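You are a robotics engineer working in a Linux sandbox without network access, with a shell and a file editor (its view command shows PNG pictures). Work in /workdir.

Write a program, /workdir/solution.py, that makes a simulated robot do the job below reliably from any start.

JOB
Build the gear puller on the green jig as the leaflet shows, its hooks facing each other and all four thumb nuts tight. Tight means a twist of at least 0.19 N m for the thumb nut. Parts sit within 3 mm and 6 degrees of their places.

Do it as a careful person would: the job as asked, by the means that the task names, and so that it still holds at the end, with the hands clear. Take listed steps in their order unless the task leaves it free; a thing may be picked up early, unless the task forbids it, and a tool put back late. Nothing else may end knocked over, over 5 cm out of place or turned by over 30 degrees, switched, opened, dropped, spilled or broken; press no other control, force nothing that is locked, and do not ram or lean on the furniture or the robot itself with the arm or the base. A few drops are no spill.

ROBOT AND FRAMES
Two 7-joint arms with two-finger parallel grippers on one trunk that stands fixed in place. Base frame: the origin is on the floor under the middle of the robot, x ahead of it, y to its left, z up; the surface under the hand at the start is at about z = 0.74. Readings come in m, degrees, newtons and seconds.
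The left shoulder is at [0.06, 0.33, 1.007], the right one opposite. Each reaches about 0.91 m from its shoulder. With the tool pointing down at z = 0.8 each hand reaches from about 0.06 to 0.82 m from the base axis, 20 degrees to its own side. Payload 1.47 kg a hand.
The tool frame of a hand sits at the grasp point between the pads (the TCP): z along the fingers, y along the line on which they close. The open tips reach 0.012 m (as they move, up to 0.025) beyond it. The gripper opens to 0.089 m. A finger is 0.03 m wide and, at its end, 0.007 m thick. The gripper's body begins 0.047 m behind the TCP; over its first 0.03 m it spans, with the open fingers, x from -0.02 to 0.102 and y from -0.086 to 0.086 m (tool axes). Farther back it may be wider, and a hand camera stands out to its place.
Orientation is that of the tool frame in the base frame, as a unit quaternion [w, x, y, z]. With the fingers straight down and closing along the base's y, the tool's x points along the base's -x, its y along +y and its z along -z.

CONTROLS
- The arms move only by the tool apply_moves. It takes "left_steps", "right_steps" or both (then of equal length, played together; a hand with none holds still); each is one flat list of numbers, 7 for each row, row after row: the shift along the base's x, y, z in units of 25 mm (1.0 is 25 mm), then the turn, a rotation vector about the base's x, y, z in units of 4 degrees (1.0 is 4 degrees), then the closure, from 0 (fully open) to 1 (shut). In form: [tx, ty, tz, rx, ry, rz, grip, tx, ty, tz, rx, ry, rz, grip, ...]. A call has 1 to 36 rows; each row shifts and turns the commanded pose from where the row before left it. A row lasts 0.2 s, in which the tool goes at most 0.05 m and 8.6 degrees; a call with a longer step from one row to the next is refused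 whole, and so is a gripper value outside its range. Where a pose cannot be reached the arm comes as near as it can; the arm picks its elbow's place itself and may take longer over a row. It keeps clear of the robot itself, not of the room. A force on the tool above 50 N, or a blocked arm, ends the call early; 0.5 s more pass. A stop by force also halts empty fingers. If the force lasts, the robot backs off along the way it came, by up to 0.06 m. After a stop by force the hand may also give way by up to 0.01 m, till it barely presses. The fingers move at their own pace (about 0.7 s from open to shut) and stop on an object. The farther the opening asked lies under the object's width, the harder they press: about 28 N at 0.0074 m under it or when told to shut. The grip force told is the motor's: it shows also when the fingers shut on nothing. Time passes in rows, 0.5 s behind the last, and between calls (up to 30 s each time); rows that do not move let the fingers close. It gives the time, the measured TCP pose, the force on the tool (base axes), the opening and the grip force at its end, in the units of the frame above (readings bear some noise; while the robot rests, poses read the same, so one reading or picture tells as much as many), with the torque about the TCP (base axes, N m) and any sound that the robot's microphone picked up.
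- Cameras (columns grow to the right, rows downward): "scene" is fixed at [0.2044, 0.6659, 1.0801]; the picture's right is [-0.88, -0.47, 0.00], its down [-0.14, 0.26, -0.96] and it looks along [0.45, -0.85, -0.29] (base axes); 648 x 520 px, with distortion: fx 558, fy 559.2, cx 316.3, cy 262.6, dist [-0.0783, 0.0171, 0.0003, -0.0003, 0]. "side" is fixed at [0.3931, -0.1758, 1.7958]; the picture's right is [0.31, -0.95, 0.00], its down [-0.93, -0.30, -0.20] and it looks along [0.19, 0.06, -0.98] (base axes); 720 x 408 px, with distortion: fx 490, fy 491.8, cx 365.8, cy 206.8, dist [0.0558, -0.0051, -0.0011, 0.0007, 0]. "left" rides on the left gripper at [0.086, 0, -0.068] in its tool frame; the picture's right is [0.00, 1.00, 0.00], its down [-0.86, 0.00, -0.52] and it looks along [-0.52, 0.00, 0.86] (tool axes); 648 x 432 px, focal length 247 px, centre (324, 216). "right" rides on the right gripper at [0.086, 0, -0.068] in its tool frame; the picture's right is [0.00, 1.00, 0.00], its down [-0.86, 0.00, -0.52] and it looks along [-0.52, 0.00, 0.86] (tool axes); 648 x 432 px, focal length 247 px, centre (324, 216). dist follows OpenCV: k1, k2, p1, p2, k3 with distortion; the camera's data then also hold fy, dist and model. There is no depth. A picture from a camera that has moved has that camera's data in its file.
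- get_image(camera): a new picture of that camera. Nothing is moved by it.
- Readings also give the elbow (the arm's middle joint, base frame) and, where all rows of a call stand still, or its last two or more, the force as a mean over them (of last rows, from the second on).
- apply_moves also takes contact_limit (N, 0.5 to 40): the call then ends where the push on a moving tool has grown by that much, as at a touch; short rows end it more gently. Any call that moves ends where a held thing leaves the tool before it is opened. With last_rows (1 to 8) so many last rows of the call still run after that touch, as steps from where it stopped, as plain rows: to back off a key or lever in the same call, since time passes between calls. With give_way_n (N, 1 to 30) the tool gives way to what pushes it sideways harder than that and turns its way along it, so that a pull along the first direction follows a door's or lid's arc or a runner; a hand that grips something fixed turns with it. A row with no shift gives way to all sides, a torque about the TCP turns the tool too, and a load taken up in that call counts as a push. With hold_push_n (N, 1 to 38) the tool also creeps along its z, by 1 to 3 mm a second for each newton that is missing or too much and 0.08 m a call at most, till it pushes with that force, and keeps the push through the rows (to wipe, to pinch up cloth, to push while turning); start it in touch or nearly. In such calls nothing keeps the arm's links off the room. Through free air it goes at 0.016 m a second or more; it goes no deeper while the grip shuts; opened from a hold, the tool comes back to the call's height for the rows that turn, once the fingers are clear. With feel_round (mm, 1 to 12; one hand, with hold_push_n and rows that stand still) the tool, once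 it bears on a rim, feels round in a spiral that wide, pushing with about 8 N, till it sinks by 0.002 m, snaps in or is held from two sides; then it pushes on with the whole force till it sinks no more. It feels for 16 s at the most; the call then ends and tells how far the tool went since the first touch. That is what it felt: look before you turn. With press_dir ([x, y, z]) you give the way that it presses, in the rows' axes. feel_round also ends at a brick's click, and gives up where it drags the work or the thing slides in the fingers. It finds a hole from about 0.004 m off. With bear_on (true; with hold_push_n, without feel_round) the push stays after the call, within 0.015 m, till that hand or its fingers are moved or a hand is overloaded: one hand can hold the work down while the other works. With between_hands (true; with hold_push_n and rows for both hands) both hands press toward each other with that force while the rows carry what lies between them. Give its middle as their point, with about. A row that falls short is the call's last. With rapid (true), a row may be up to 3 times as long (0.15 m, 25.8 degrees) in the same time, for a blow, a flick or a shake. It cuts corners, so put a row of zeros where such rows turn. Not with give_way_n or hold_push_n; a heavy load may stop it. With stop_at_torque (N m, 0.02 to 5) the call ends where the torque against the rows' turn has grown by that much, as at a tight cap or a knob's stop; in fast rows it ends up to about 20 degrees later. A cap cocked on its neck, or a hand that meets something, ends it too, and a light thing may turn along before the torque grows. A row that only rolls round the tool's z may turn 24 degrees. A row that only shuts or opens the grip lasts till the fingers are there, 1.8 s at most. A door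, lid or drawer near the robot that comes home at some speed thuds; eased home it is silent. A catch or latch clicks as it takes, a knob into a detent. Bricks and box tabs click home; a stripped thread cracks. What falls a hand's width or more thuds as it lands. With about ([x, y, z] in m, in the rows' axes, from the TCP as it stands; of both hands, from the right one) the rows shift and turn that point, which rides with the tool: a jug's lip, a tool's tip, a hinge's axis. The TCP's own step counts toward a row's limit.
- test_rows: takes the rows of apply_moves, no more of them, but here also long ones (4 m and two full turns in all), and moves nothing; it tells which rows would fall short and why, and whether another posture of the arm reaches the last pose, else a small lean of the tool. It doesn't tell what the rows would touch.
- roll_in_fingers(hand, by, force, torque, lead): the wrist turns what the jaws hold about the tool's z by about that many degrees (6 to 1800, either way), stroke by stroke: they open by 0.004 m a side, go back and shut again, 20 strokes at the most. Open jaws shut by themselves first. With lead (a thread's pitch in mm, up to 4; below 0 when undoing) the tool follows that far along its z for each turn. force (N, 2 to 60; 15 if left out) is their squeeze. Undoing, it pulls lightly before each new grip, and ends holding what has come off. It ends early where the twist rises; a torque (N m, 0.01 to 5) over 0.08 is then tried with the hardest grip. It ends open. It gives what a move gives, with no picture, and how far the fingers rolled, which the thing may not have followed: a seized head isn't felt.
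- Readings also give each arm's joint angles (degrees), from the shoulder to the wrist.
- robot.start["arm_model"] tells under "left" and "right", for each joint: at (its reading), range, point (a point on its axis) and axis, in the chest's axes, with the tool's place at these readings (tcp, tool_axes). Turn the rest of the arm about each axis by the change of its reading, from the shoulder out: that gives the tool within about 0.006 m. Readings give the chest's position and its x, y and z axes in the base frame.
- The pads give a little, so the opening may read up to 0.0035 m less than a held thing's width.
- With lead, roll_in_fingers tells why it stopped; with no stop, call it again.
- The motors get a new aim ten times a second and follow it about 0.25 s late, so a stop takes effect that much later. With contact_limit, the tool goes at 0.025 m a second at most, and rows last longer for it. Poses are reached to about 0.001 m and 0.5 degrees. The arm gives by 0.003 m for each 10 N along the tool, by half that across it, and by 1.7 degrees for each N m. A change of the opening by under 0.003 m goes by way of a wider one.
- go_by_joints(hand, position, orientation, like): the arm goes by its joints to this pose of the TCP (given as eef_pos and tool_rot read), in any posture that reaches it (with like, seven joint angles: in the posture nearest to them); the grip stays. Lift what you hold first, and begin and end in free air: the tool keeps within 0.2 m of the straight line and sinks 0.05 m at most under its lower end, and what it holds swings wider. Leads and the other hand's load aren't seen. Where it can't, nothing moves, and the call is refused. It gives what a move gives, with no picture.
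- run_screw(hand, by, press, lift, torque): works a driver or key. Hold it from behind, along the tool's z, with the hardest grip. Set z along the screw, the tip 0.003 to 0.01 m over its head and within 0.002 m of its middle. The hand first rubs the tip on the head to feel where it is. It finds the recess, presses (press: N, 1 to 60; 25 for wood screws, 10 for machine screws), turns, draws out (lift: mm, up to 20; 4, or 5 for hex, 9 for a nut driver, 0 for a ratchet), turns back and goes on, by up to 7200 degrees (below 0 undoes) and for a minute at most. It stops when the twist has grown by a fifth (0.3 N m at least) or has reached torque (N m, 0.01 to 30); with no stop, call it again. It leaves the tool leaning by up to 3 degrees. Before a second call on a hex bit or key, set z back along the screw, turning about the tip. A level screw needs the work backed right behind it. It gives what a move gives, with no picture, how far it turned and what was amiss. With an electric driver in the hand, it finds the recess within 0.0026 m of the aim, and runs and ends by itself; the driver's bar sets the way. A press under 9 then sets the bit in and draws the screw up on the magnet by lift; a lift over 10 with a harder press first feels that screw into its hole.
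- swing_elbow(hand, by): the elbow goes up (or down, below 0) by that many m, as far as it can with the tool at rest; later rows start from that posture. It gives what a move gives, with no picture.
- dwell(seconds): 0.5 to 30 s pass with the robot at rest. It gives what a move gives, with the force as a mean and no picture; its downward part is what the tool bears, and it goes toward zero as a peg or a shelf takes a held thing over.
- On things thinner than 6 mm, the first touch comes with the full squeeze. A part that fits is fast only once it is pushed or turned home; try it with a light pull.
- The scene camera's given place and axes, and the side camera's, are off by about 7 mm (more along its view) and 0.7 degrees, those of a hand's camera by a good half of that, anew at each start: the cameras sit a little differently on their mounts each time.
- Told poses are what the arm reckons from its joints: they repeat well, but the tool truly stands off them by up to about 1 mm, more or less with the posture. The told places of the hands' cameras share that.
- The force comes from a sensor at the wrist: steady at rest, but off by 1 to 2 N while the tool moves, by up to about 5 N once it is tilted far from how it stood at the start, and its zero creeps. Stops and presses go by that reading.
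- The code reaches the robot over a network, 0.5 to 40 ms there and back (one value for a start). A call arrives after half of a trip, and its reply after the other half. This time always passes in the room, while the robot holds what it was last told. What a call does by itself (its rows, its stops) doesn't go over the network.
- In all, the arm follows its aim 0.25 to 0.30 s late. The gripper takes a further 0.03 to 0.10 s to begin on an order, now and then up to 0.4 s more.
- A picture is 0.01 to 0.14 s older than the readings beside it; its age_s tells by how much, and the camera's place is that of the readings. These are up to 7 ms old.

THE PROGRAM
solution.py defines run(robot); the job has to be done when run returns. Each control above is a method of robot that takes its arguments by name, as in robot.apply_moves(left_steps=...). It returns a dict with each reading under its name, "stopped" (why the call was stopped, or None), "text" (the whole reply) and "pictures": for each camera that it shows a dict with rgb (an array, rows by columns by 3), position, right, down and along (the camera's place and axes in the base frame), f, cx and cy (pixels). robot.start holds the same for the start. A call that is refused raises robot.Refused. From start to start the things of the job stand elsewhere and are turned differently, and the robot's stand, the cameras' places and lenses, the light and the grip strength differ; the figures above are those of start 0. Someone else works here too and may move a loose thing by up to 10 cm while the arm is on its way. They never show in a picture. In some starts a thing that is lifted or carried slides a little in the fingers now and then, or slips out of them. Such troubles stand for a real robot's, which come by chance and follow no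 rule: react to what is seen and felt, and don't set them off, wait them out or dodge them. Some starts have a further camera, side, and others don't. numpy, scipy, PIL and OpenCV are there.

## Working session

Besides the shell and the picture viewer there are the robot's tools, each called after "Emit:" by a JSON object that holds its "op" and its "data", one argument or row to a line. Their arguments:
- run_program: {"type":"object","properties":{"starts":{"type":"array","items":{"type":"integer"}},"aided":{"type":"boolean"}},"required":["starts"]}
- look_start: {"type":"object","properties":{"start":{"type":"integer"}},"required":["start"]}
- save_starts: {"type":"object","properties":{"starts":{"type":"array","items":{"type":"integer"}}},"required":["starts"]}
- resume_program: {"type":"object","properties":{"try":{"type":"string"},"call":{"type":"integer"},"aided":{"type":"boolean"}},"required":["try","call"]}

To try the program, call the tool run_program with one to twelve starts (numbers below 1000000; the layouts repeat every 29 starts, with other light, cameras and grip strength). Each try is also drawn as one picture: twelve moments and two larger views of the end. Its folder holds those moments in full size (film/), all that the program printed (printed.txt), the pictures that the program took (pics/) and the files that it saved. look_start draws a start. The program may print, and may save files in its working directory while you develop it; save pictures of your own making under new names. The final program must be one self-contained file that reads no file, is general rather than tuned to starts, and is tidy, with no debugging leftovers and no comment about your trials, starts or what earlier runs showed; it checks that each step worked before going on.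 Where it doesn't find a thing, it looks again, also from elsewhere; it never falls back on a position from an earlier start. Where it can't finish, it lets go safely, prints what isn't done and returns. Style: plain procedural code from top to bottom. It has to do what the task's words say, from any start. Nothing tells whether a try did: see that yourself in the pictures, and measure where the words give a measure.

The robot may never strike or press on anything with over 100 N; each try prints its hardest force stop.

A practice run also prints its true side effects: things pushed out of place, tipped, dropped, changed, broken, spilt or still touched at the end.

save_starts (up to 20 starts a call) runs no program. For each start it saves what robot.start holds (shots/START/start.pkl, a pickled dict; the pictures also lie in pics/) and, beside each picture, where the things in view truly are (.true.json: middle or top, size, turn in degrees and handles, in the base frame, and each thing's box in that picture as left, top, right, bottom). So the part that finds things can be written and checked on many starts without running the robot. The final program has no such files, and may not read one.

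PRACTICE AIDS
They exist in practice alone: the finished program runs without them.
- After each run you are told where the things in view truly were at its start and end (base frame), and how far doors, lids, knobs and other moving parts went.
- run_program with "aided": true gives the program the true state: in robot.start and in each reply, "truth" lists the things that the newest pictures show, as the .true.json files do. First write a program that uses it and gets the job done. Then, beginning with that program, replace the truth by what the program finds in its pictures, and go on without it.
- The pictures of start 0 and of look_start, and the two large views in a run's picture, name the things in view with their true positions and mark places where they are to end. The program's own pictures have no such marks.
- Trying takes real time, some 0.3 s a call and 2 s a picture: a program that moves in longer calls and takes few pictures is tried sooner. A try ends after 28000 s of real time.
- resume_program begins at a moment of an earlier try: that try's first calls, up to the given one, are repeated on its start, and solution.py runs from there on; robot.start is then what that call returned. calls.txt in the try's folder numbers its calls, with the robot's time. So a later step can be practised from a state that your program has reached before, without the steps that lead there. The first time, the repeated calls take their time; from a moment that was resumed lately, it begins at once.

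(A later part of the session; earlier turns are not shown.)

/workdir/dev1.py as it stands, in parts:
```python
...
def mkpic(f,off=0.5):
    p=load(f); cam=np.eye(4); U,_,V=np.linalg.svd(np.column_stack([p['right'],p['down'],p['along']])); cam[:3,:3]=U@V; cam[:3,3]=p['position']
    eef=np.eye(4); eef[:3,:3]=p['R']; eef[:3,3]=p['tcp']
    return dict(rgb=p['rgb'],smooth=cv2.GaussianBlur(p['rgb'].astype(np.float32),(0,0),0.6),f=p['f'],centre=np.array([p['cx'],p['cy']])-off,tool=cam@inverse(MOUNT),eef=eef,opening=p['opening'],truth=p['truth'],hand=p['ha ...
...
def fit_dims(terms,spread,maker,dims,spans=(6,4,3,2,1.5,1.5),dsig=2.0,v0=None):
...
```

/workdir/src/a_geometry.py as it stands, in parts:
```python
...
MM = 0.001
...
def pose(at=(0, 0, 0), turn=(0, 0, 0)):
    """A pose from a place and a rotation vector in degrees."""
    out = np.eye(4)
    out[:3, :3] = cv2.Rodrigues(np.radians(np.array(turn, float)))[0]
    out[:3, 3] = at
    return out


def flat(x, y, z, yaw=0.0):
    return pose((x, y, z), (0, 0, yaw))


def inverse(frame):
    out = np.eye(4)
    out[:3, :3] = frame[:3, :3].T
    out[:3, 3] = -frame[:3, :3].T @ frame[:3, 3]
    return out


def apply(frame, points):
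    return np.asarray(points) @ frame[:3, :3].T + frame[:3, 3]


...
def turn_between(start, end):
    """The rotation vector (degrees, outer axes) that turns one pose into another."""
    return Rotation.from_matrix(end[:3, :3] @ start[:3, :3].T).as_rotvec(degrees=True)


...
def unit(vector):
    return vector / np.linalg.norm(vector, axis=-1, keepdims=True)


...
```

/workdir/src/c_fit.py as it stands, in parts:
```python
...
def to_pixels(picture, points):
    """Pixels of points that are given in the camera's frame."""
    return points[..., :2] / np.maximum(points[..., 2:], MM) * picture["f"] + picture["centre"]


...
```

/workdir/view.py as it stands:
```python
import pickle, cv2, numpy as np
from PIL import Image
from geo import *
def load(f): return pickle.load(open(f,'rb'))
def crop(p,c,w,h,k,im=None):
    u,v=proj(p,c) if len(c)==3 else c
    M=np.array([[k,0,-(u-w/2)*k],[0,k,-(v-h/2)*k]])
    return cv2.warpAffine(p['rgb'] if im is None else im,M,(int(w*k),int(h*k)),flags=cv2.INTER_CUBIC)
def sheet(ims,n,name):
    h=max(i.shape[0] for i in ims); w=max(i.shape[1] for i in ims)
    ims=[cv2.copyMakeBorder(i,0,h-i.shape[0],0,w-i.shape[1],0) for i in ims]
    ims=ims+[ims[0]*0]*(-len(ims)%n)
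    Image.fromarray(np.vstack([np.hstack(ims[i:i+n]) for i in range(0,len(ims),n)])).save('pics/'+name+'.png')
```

View /workdir/pics/m.png

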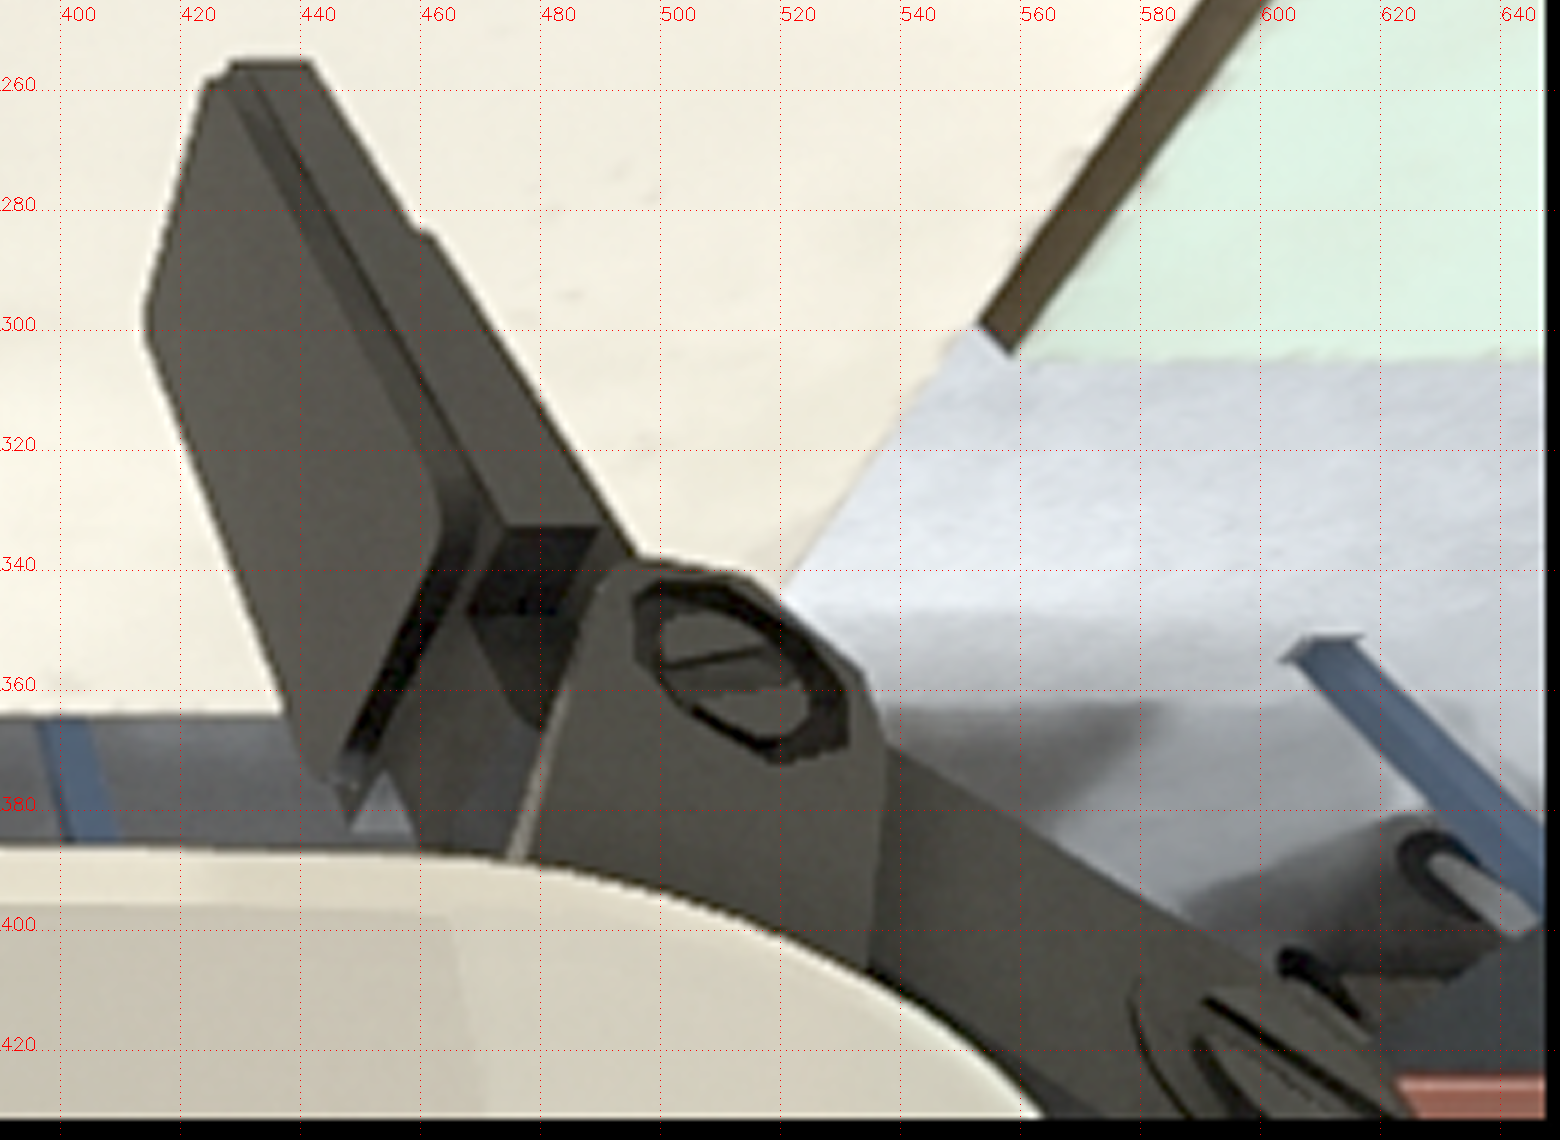

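```bash
cd /workdir; cat > dev2.py <<'E'
exec(open('dev1.py').read())
M=pickle.load(open('mounts.pkl','rb'))
def bp(u,v,ax,val,m=M[0,'right']):
    r=m[:3,:3]@[(u-323.5)/247.1,(v-215.5)/247.1,1]; o=m[:3,3]; return (o+r*(val*MM-o[ax])/r[ax])/MM
def stack(s,h,how):
    pics=[mkpic('runs/005_start%d/sv_%s%d.pkl'%(s,h,i)) for i in range(6)]
    p=dict(pics[0]); A=np.array([q['smooth'] for q in pics]); p['smooth']=how(A); p['rgb']=p['smooth'].astype(np.uint8); return p
def lines(segs,spacing=1.0):
    P,A=[],[]
    for a,b,n in segs:
        for s in (1,-1):
            a2,b2=np.array(a)*[1,s,1],np.array(b)*[1,s,1]
            for t in (np.arange(n)+.5)/n: P.append(a2+t*(b2-a2)); A.append(unit(b2-a2))
    n=len(P); return dict(points=np.array(P)*MM,along=np.array(A),first=np.tile([1.,0,0],(n,1)),second=np.tile([-1.,0,0],(n,1)),weight=np.ones(n),solids=[])
E
python3 -c "
exec(open('dev2.py').read())
for n,u,v,ax,val in [('A',428,255,0,16),('B',441.5,255,0,16),('C',459,283,0,16),('D',462,284,0,16),('E',496,338,0,16),('P1',424,258,1,44.45),('P2',414,297,1,44.45),('P2b',414,302,1,44.45),('P3',439,371,1,44.45),('K1',538,369,0,8),('K2',585,397,0,8),('K3',625,417,0,8),('body',400,386,0,37.5),('body',460,387,0,37.5)]: print(n,bp(u,v,ax,val))
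sheet([stack(s,h,f)['rgb'][216:] for s,h in ((0,'left'),(1,'left'),(16,'left'),(25,'right')) for f in (lambda A:A.max(0),lambda A:A.mean(0))],2,'m')
"
```

```text
A [16.   45.21  8.46]
B [16.   51.12  8.45]
C [16.   51.17 -7.94]
D [16.   52.07 -8.45]
E [ 16.    52.03 -30.29]
P1 [13.22 44.45  9.7 ]
P2 [-11.85  44.45   9.28]
P2b [-14.01  44.45   8.  ]
P3 [-15.08  44.45 -24.18]
K1 [  8.    64.69 -35.2 ]
K2 [  8.    72.24 -42.63]
K3 [  8.    78.57 -47.2 ]
body [ 37.5   13.48 -53.27]
body [ 37.5   24.25 -53.41]
```

View /workdir/pics/m.png

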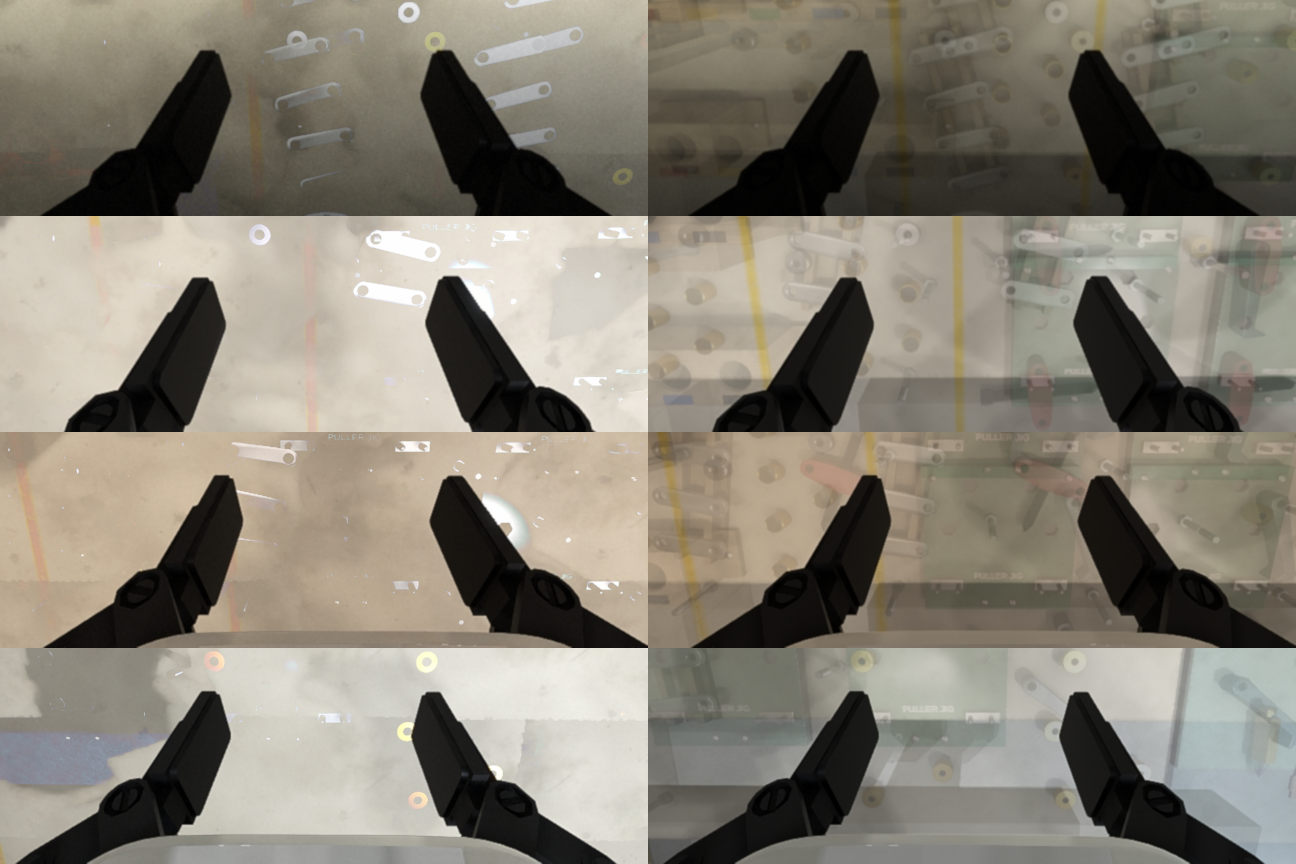

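```bash
cd /workdir; cat >> dev2.py <<'E'
def fl(ax=15,az=9.5,y1=51.3,x2=15,y2=52.2,pz=9.6,py=44.45,px=-15,kx=8,k1=-35.2,k2=-47.2):
    return lines([((ax,46.2,az),(ax,50.3,az),6),((ax,y1,az-1.5),(ax,y1,-6),16),((x2,y2,-9),(x2,y2,-27),20),((12,py,pz),(-11,py,pz),20),((px,py,6),(px,py,-22),30),((kx,66,k1),(kx,78,k2),30)])
E
python3 -c "
exec(open('dev2.py').read())
P={k:stack(*k,lambda A:A.mean(0)) for k in M}; Q={k:stack(*k,lambda A:A.max(0)) for k in M}
# finger dims with per-camera freedom limited by jig calibration accuracy
ks=list(M)
terms=[(P[k],lambda v,i=i,k=k: inverse(M[k]@pose(v[6*i:6*i+3],v[6*i+3:6*i+6])),[]) for i,k in enumerate(ks)]
v,d,found=fit_dims(terms,([.0006]*3+[.08]*3)*16,fl,dict(ax=15,az=9.5,y1=51.3,x2=15,y2=52.2,pz=9.6,py=44.45,px=-15,kx=8,k1=-36,k2=-47),spans=(8,6,4,3,2,2,1.5,1.5,1.5))
print(d,found); V=v.reshape(16,6)*([1000]*3+[1]*3); print(V.mean(0),V.std(0))
F=fl(**d); R=[]
for k in ks:
    m=lambda v: MOUNT@pose(v[:3],v[3:6])
    v,f,e=fit([(Q[k],F,lambda v: inverse(m(v)),[])],[.006]*3+[.5]*3,(30,24,16,10,6,4))
    m0=m(v); m=lambda v: m0@pose(v[:3],v[3:6])
    v,f,e=fit([(P[k],F,lambda v: inverse(m(v)),[])],[.006]*3+[.5]*3,(3,2,1.5))
    D=m(v)@inverse(M[k]); r=np.r_[D[:3,3]*1000,turn_between(np.eye(4),D),(apply(D,[0,0,.09])-[0,0,.09])*1000]; R.append(r); print(k,r,f)
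print(np.mean(R,0),np.std(R,0),e*([1000]*3+[1]*3))
"
```

```text
{'ax': 15.48, 'az': 9.95, 'y1': 51.7, 'x2': 7.48, 'y2': 58.68, 'pz': 10.89, 'py': 44.72, 'px': -14.86, 'kx': 6.48, 'k1': -34.2, 'k2': -46.19} [0.89 0.93 0.93 0.88 0.94 0.94 0.9  0.94 0.92 0.93 0.92 0.92 0.95 0.95 0.95 0.95]
[-0.05 -0.   -0.    0.    0.01  0.02] [0.22 0.4  0.23 0.01 0.02 0.06]
(0, 'left') [-0.23  0.04 -0.49  0.06  0.27 -0.01  0.19 -0.05 -0.49] [0.9]
(0, 'right') [ 0.15 -0.12  0.37 -0.1   0.02 -0.08  0.18  0.03  0.37] [0.93]
(1, 'left') [-0.35 -0.61 -0.55 -0.25  0.27 -0.05  0.08 -0.21 -0.55] [0.95]
(1, 'right') [-0.12 -0.13 -0.09 -0.08  0.17 -0.18  0.14  0.   -0.09] [0.88]
(3, 'left') [-0.12  0.39 -0.24  0.19  0.1   0.26  0.04  0.1  -0.24] [0.95]
(3, 'right') [-0.01 -0.16  0.04 -0.09  0.   -0.13 -0.01 -0.03  0.04] [0.94]
(9, 'left') [ 0.12 -0.11  0.41  0.01 -0.03 -0.03  0.08 -0.12  0.41] [0.89]
(9, 'right') [ 0.19 -0.44  0.11 -0.19 -0.07 -0.08  0.08 -0.14  0.11] [0.95]
(13, 'left') [ 0.23  0.36  0.6   0.06 -0.01  0.49  0.22  0.27  0.6 ] [0.95]
(13, 'right') [ 0.37  0.15  0.08  0.08 -0.14  0.11  0.15  0.03  0.08] [0.94]
(14, 'left') [-0.67 -0.34 -0.37 -0.02  0.2   0.13 -0.35 -0.32 -0.37] [0.94]
(14, 'right') [ 0.25  0.24 -0.19  0.19 -0.15 -0.02  0.01 -0.05 -0.19] [0.93]
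(16, 'left') [ 0.32  0.08  0.01 -0.04 -0.02 -0.09  0.29  0.14  0.01] [0.95]
(16, 'right') [-0.05  0.02 -0.22  0.04  0.08  0.04  0.07 -0.04 -0.22] [0.95]
(25, 'left') [ 0.12 -0.03  0.31 -0.06 -0.08 -0.06 -0.01  0.06  0.31] [0.96]
(25, 'right') [-0.03 -0.18  0.48 -0.08  0.09 -0.07  0.11 -0.06  0.48] [0.94]
[ 0.01 -0.05  0.02 -0.02  0.04  0.01  0.08 -0.02  0.02] [0.26 0.26 0.34 0.12 0.13 0.16 0.14 0.13 0.34] [0.6  0.22 0.12 0.15 0.23 0.13]
```

```bash
cd /workdir
cat >> dev2.py <<'E'
def cal(f,s):
    p=mkpic(f); p['cam']=p['eef']@M[s,p['hand']]; p['bl']=[(G0,inverse(M[s,p['hand']]))]; return p
def rectp(p,F,x0,x1,y0,y1,res=0.12,g=0.7,grid=True):
    X,Y=np.meshgrid(np.arange(x0,x1,res),np.arange(y1,y0,-res))
    uv=to_pixels(p,apply(inverse(p['cam'])@F,np.stack([X,Y,0*X],-1)*MM)).astype(np.float32)
    im=cv2.remap(p['rgb'],uv,None,cv2.INTER_CUBIC); im=(255*(im/255.)**g).astype(np.uint8)
    if grid:
        for x in range(int(np.ceil(x0/10)*10),x1,10): im[::5,int((x-x0)/res)]=(0,0,255); cv2.putText(im,str(x),(int((x-x0)/res),12),0,.45,(0,0,255))
        for y in range(int(np.ceil((y0+1)/10)*10),y1+1,10): im[int((y1-y)/res),::5]=(0,0,255); cv2.putText(im,str(y),(0,int((y1-y)/res)),0,.45,(0,0,255))
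    return im
E
python3 -c "
exec(open('dev2.py').read())
D='runs/004_start0/'
ims=[rectp(cal(D+n+'.pkl',0),flat(.75,-.387,.756,-69+90),-60,60,-22,22,.13) for n in ('leg2','leg3')]
ims+=[rectp(cal(D+'strap3.pkl',0),flat(.546,.119,.759,-78),-60,60,-22,22,.13), rectp(cal(D+'strap4.pkl',0),flat(.546,.119,.759,-78),-60,60,-22,22,.13)]
sheet(ims,2,'m')
ims=[rectp(cal(D+n+'.pkl',0),flat(.841,.155,z,165+90),-80,70,-45,45,.16,0.5) for n,z in (('yoke1',.756),('yoke2',.748))]
sheet(ims,2,'m1')
"
```

```text
(no output)
```

View /workdir/pics/m.png

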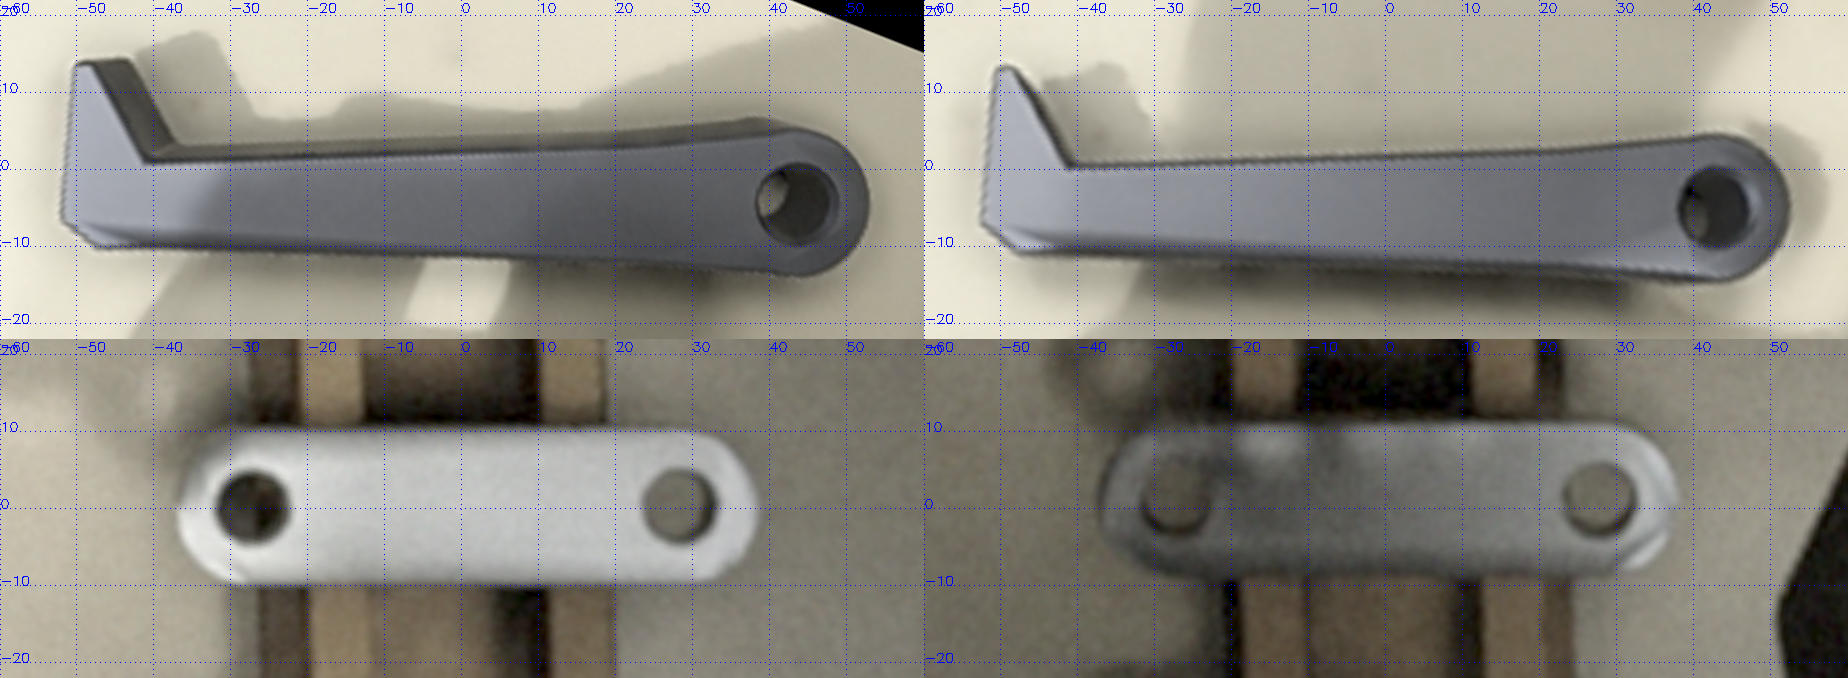

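View /workdir/pics/m1.png

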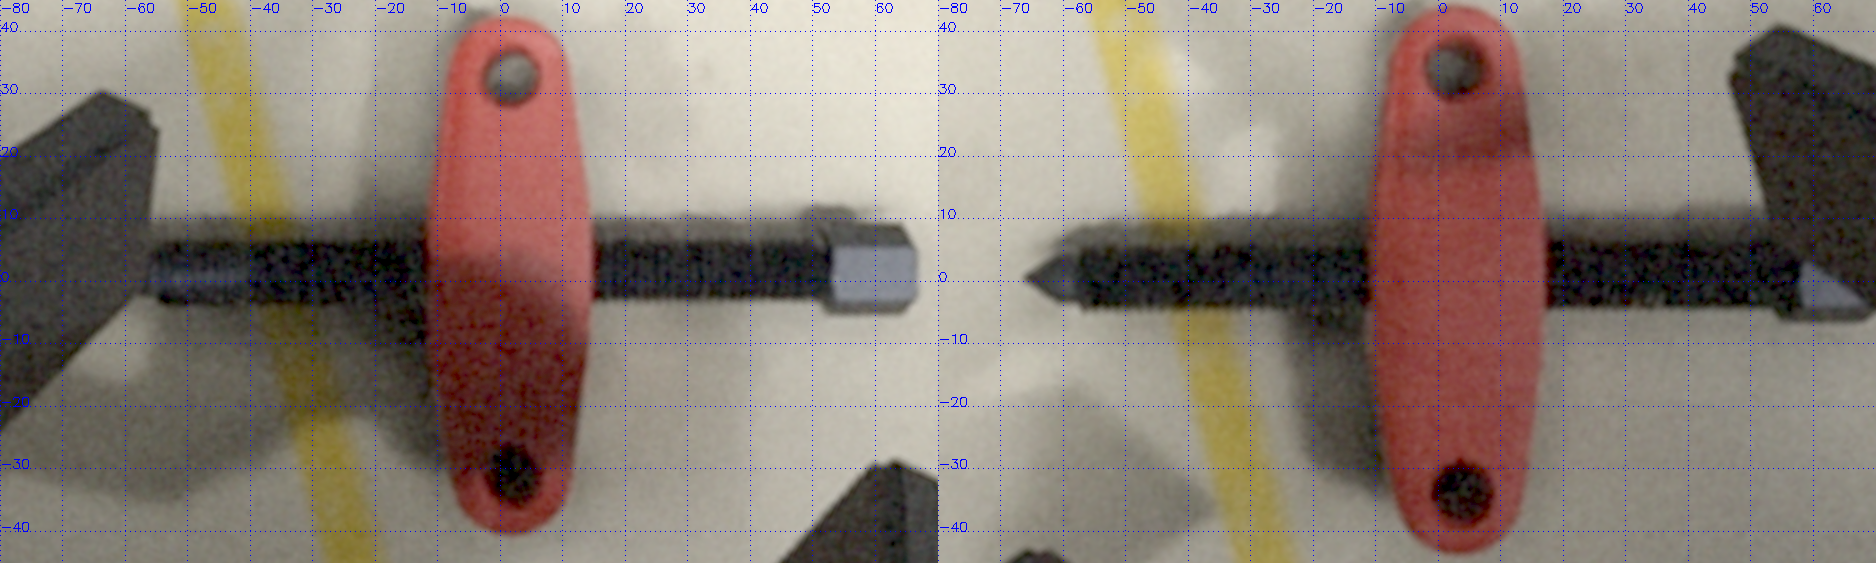

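```bash
cd /workdir; ls -la; ls src runs
```

```text
total 76
drwxr-xr-x  7 agent agent 4096 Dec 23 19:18 .
drwxr-xr-x 22 root  root  4096 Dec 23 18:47 ..
-rw-r--r--  1 agent agent 5707 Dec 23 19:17 dev1.py
-rw-r--r--  1 agent agent 1846 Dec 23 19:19 dev2.py
-rw-r--r--  1 agent agent 1121 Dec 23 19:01 geo.py
-rw-r--r--  1 agent agent  506 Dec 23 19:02 kin0.py
-rw-r--r--  1 agent agent 2611 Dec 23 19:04 lib0.py
-rw-r--r--  1 agent agent 2789 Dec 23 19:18 mounts.pkl
drwxr-xr-x  2 agent agent 4096 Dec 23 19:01 pics
drwxr-xr-x 12 agent agent 4096 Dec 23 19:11 runs
drwxr-xr-x 31 agent agent 4096 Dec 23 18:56 shots
-rw-r--r--  1 agent agent  649 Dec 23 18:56 show_truth.py
-rw-r--r--  1 agent agent 4402 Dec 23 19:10 solution.py
drwxr-xr-x  2 agent agent 4096 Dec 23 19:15 src
drwxr-xr-x  3 agent agent 4096 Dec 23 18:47 start0
-rw-r--r--  1 agent agent  654 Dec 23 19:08 view.py
runs:
003_start0
004_start0
005_start0
005_start1
005_start13
005_start14
005_start16
005_start25
005_start3
005_start9

src:
a_geometry.py
c_fit.py
```

```bash
cd /workdir; cat src/a_geometry.py src/c_fit.py; cat lib0.py
```

```text
import cv2
import numpy as np
from scipy.ndimage import map_coordinates
from scipy.spatial import ConvexHull
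from scipy.spatial.transform import Rotation

MM = 0.001
UP = np.array([0.0, 0.0, 1.0])


# ---------------------------------------------------------------- poses (4 x 4 matrices)

def pose(at=(0, 0, 0), turn=(0, 0, 0)):
    """A pose from a place and a rotation vector in degrees."""
    out = np.eye(4)
    out[:3, :3] = cv2.Rodrigues(np.radians(np.array(turn, float)))[0]
    out[:3, 3] = at
    return out


def flat(x, y, z, yaw=0.0):
    return pose((x, y, z), (0, 0, yaw))


def inverse(frame):
    out = np.eye(4)
    out[:3, :3] = frame[:3, :3].T
    out[:3, 3] = -frame[:3, :3].T @ frame[:3, 3]
    return out


def apply(frame, points):
    return np.asarray(points) @ frame[:3, :3].T + frame[:3, 3]


def shifted(frame, by):
    out = frame.copy()
    out[:3, 3] += by
    return out


def turn_between(start, end):
    """The rotation vector (degrees, outer axes) that turns one pose into another."""
    return Rotation.from_matrix(end[:3, :3] @ start[:3, :3].T).as_rotvec(degrees=True)


def azimuth(vector):
    return np.degrees(np.arctan2(vector[1], vector[0]))


def wrapped(angle, period=360):
    return (angle + period / 2) % period - period / 2


def length(vector):
    return np.linalg.norm(vector)


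def unit(vector):
    return vector / np.linalg.norm(vector, axis=-1, keepdims=True)


# ---------------------------------------------------------------- shapes, given in mm

def arc(radius, x=0.0, y=0.0, count=24, start=0.0, span=None):
    steps = np.arange(count) * (360 / count if span is None else span / (count - 1))
    angles = np.radians(start + steps)
    return np.column_stack([x + radius * np.cos(angles), y + radius * np.sin(angles)])


def oblong(x0, x1, y0, y1):
    return np.array([[x0, y0], [x1, y0], [x1, y1], [x0, y1]], float)


def at_height(outline, z):
    return np.column_stack([outline, np.full(len(outline), z)])


def prism(outline, z0, z1):
    return np.vstack([at_height(outline, z0), at_height(outline, z1)])


def make_shape(pieces, holes=(), spacing=1.5):
    """Convex pieces and the rims of holes, as solids and as points along their edges.

    Each edge point has its direction and the normals of the two faces that meet there.
    """
    edges, solids = [], []
    for number, piece in enumerate(pieces):
        hull = ConvexHull(piece)
        solids.append(np.unique(hull.equations.round(5), axis=0))
        for face, (corners, beside) in enumerate(zip(hull.simplices, hull.neighbors)):
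            for k, other in enumerate(beside):
                first, second = hull.equations[face, :3], hull.equations[other, :3]
                if other > face and first @ second < 0.9999:
                    edges.append((piece[corners[k - 1]], piece[corners[k - 2]], first, second, number))
    for outline, z, normal in holes:
        rim = at_height(outline, z)
        for a, b in zip(rim, np.roll(rim, -1, axis=0)):
            edges.append((a, b, normal * UP, unit(np.cross(UP, b - a)), -1))
    rows = []
    for a, b, first, second, number in edges:
        count = max(1, round(length(b - a) / spacing))
        for share in (np.arange(count) + 0.5) / count:
            rows.append([*(a + share * (b - a)), *unit(b - a), *first, *second, length(b - a) / count, number])
    rows = np.array(rows)
    for number, solid in enumerate(solids):
        covered = (rows[:, :3] @ solid[:, :3].T + solid[:, 3]).max(axis=1) < 0.1
        rows = rows[~covered | (rows[:, 13] == number) | (rows[:, 13] < 0)]
    return {"points": rows[:, :3] * MM, "along": rows[:, 3:6], "first": rows[:, 6:9], "second": rows[:, 9:12],
            "weight": rows[:, 12] / spacing, "solids": [solid * [1, 1, 1, MM] for solid in solids],
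            "corners": np.vstack(pieces) * MM}


# ---------------------------------------------------------------- fitting shapes to the edges in pictures

def to_pixels(picture, points):
    """Pixels of points that are given in the camera's frame."""
    return points[..., :2] / np.maximum(points[..., 2:], MM) * picture["f"] + picture["centre"]


def hidden(points, eye, solids, margin):
    """Which points have one of the solids, grown by the margin, between them and the eye."""
    out = np.zeros(len(points), bool)
    for solid in solids:
        room = margin - points @ solid[:, :3].T - solid[:, 3]
        rate = (eye - points) @ solid[:, :3].T
        share = room / np.where(np.abs(rate) < 1e-9, 1e-9, rate)
        enter = np.where(rate <= -1e-9, share, 0).max(axis=1, initial=0)
        leave = np.where(rate > -1e-9, share, 1).min(axis=1, initial=1)
        out |= enter < leave
    return out


def visible_edges(picture, shape, frame, blockers):
    """The edge points that show when the shape has this pose in the camera's frame."""
    eye = inverse(frame)[:3, 3]
    sight = unit(eye - shape["points"])
    first, second = (sight * shape["first"]).sum(axis=1), (sight * shape["second"]).sum(axis=1)
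    sharp = (shape["first"] * shape["second"]).sum(axis=1) < 0.6
    outline = first * second < 0
    shown = np.flatnonzero(outline | (sharp & (first > 0) & (second > 0)))
    shown = shown[~hidden(shape["points"][shown], eye, shape["solids"], -0.3 * MM)]
    seen = apply(frame, shape["points"][shown])
    pixels = to_pixels(picture, seen)
    keep = ((pixels > 3) & (pixels < np.array(picture["rgb"].shape[1::-1]) - 4)).all(axis=1)
    for other, place in blockers:
        back = inverse(place)
        keep[keep] = ~hidden(apply(back, seen[keep]), back[:3, 3], other["solids"], 0.8 * MM)
    return shown[keep]


def find_edges(picture, shape, frame, shown, span):
    """Looks across each shown edge point for steps in colour, up to span pixels off."""
    points = shape["points"][shown]
    pixels = to_pixels(picture, apply(frame, points))
    run = to_pixels(picture, apply(frame, points + MM * shape["along"][shown])) - pixels
    along = unit(run + 1e-9)
    across = along[:, ::-1] * [1, -1]
    offsets = np.arange(-span - 1.5, span + 1.6, 0.5)
    grid = pixels[:, None] + offsets[:, None] * across[:, None]
    colour = sum(cv2.remap(picture["smooth"], (grid + side * along[:, None]).astype(np.float32), None,
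                           cv2.INTER_CUBIC, borderMode=cv2.BORDER_REPLICATE) for side in (-0.8, 0, 0.8)) / 3
    step = np.linalg.norm(colour[:, 2:] - colour[:, :-2], axis=2)
    left, middle, right = step[:, :-2], step[:, 1:-1], step[:, 2:]
    peak = (middle > left) & (middle >= right)
    where = offsets[2:-2] + 0.25 * (right - left) / np.maximum(2 * middle - left - right, 1e-6)
    contrast = middle / (colour[:, 2:-2].mean(axis=2) + 40)
    strength = np.where(peak, contrast ** 2 / (contrast ** 2 + 0.1 ** 2), 0)
    weight = shape["weight"][shown] * np.minimum(np.linalg.norm(run, axis=1), 2.0)
    return pixels, across, np.where(peak, where, 0), strength, weight


def fit(terms, spread, spans=(4, 2, 1.5)):
    """Finds the values that lay shapes on their edges in pictures.

    A term is (picture, shape, function from the values to the pose in the camera's frame, blockers).
    The values start at zero and are expected within spread. Gives the values, the share of each
    term's edges that was found, and the values' standard errors.
    """
    spread = np.array(spread, float)
    values, nudges = np.zeros(len(spread)), np.diag(spread) * 0.01
    for span in spans:
        slopes, offers, strengths, weights, owners = [], [], [], [], []
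        for number, (picture, shape, frame_of, blockers) in enumerate(terms):
            frame = frame_of(values)
            shown = visible_edges(picture, shape, frame, blockers)
            if len(shown):
                pixels, across, where, strength, weight = find_edges(picture, shape, frame, shown, span)
                moved = [to_pixels(picture, apply(frame_of(values + n), shape["points"][shown])) for n in nudges]
                slopes.append(((np.array(moved) - pixels) * across).sum(axis=2).T * 100)
                offers.append(where), strengths.append(strength), weights.append(weight)
                owners.append(np.full(len(shown), number))
        if not slopes:
            return values, np.zeros(len(terms)), spread
        slope, offer, strength, weight, owner = map(np.concatenate, (slopes, offers, strengths, weights, owners))
        change, rows = np.zeros(len(spread)), np.arange(len(slope))
        for width in np.geomspace(span * 0.6, max(0.5, span * 0.25), 5):
            support = strength * np.exp(-0.5 * ((offer - (slope @ change)[:, None]) / width) ** 2)
            best = support.argmax(axis=1)
            trust = support[rows, best] * weight
            normal = slope.T @ (slope * trust[:, None]) + np.eye(len(spread)) * 2
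            change = np.linalg.solve(normal, slope.T @ (offer[rows, best] * trust) - 2 * values / spread)
        values = values + change * spread
    found = np.bincount(owner, trust, len(terms)) / np.maximum(np.bincount(owner, weight, len(terms)), 1e-6)
    return values, found, np.sqrt(2 * np.diag(np.linalg.inv(normal))) * spread
import numpy as np, pickle, time
from scipy.spatial.transform import Rotation as Rot
S={}
SH={'left':np.array([0.06,0.33,1.007]),'right':np.array([0.06,-0.33,1.007])}
def rot_of(q): return Rot.from_quat([q[1],q[2],q[3],q[0]]).as_matrix()
def quat_of(R): return [float(x) for x in np.roll(Rot.from_matrix(R).as_quat(),1)]
def unit(v): return v/np.linalg.norm(v)
def tool(cam=0,tilt=0):
    # cam: azimuth of the camera side; tilt>0: fingers lean toward the camera side
    return Rot.from_euler('ZY',[cam,-tilt],degrees=True).as_matrix()@np.diag([1.,-1,-1])
def natural(h,p,R):
    z=R[:,2]; d=np.array(p)-SH[h]
    u=unit(d-(d@z)*z); n=np.cross(u,z)
    w=d-0.247*z-0.076*u; L=np.linalg.norm(w); a,b=0.2977,0.3512
    if L>a+b: return None
    e=unit(w); up=np.cross(e,n)
    A=np.arccos((a*a+L*L-b*b)/(2*a*L)); B=np.arccos((b*b+L*L-a*a)/(2*b*L))
    A2=A+np.arctan2(0.0525,0.293); ua=np.cos(A2)*e+np.sin(A2)*up
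    B2=-B-np.arctan2(0.0775,0.3425); fa=np.cos(B2)*e+np.sin(B2)*up
    ang=lambda x,y,ax: np.arctan2(np.cross(x,y)@ax,x@y)
    j4=ang(ua,fa,n)%(2*np.pi); j6=ang(fa,z,n)
    F=np.column_stack([np.cross(n,ua),n,ua])
    j1,j2,j3=Rot.from_matrix(F).as_euler('ZYZ')
    if abs(j3)>np.pi/2: j1,j2,j3=j1-np.sign(j1)*np.pi,-j2,j3-np.sign(j3)*np.pi
    j7=ang(u,R[:,0],z)
    s=1 if h=='right' else -1
    return np.degrees([s*j1,j2,s*j3,j4,0,j6,s*j7])
def pose(h):
    r=S['r']; return np.array(r[h+'_eef_pos']), rot_of(r[h+'_tool_rot'])
def rep(h,tag,p,R,r):
    S['r']=r; p1,R1=pose(h)
    print(h,tag,np.round(p,4),'err',np.round((p1-p)*1000,1),np.round(Rot.from_matrix(R1@R.T).as_rotvec(degrees=True),2),r['stopped'],r['clock'],r[h+'_joint angles'],'F',r[h+'_force'],r[h+'_opening'])
def go(robot,h,p,R,g=0,step=0.03,still=0,**kw):
    p0,R0=pose(h)
    d=np.array(p)-p0; w=Rot.from_matrix(R@R0.T).as_rotvec(degrees=True)
    n=int(max(1,np.ceil(np.linalg.norm(d)/step),np.ceil(np.linalg.norm(w)/8)))
    rows=[list(d/n/0.025)+list(w/n/4)+[g]]*n+[[0]*6+[g]]*still
    while rows:
        r=robot.apply_moves(**{h+'_steps':[float(x) for row in rows[:36] for x in row]},**kw); rows=rows[36:]
    rep(h,'go',np.array(p),R,r)
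    return r
def gj(robot,h,p,R):
    q=natural(h,p,R)
    r=robot.go_by_joints(hand=h,position=[float(x) for x in p],orientation=quat_of(R),like=[float(x) for x in q])
    print('like',q.round(1)); rep(h,'gj',np.array(p),R,r)
    return r
def snap(robot,h,name):
    r=robot.get_image(camera=h)
    p=dict(r['pictures'][h]); p['tcp'],p['R']=pose(h); p['opening']=S['r'][h+'_opening']; p['truth']=r.get('truth'); p['hand']=h
    pickle.dump(p,open(name+'.pkl','wb'))
    return r
```

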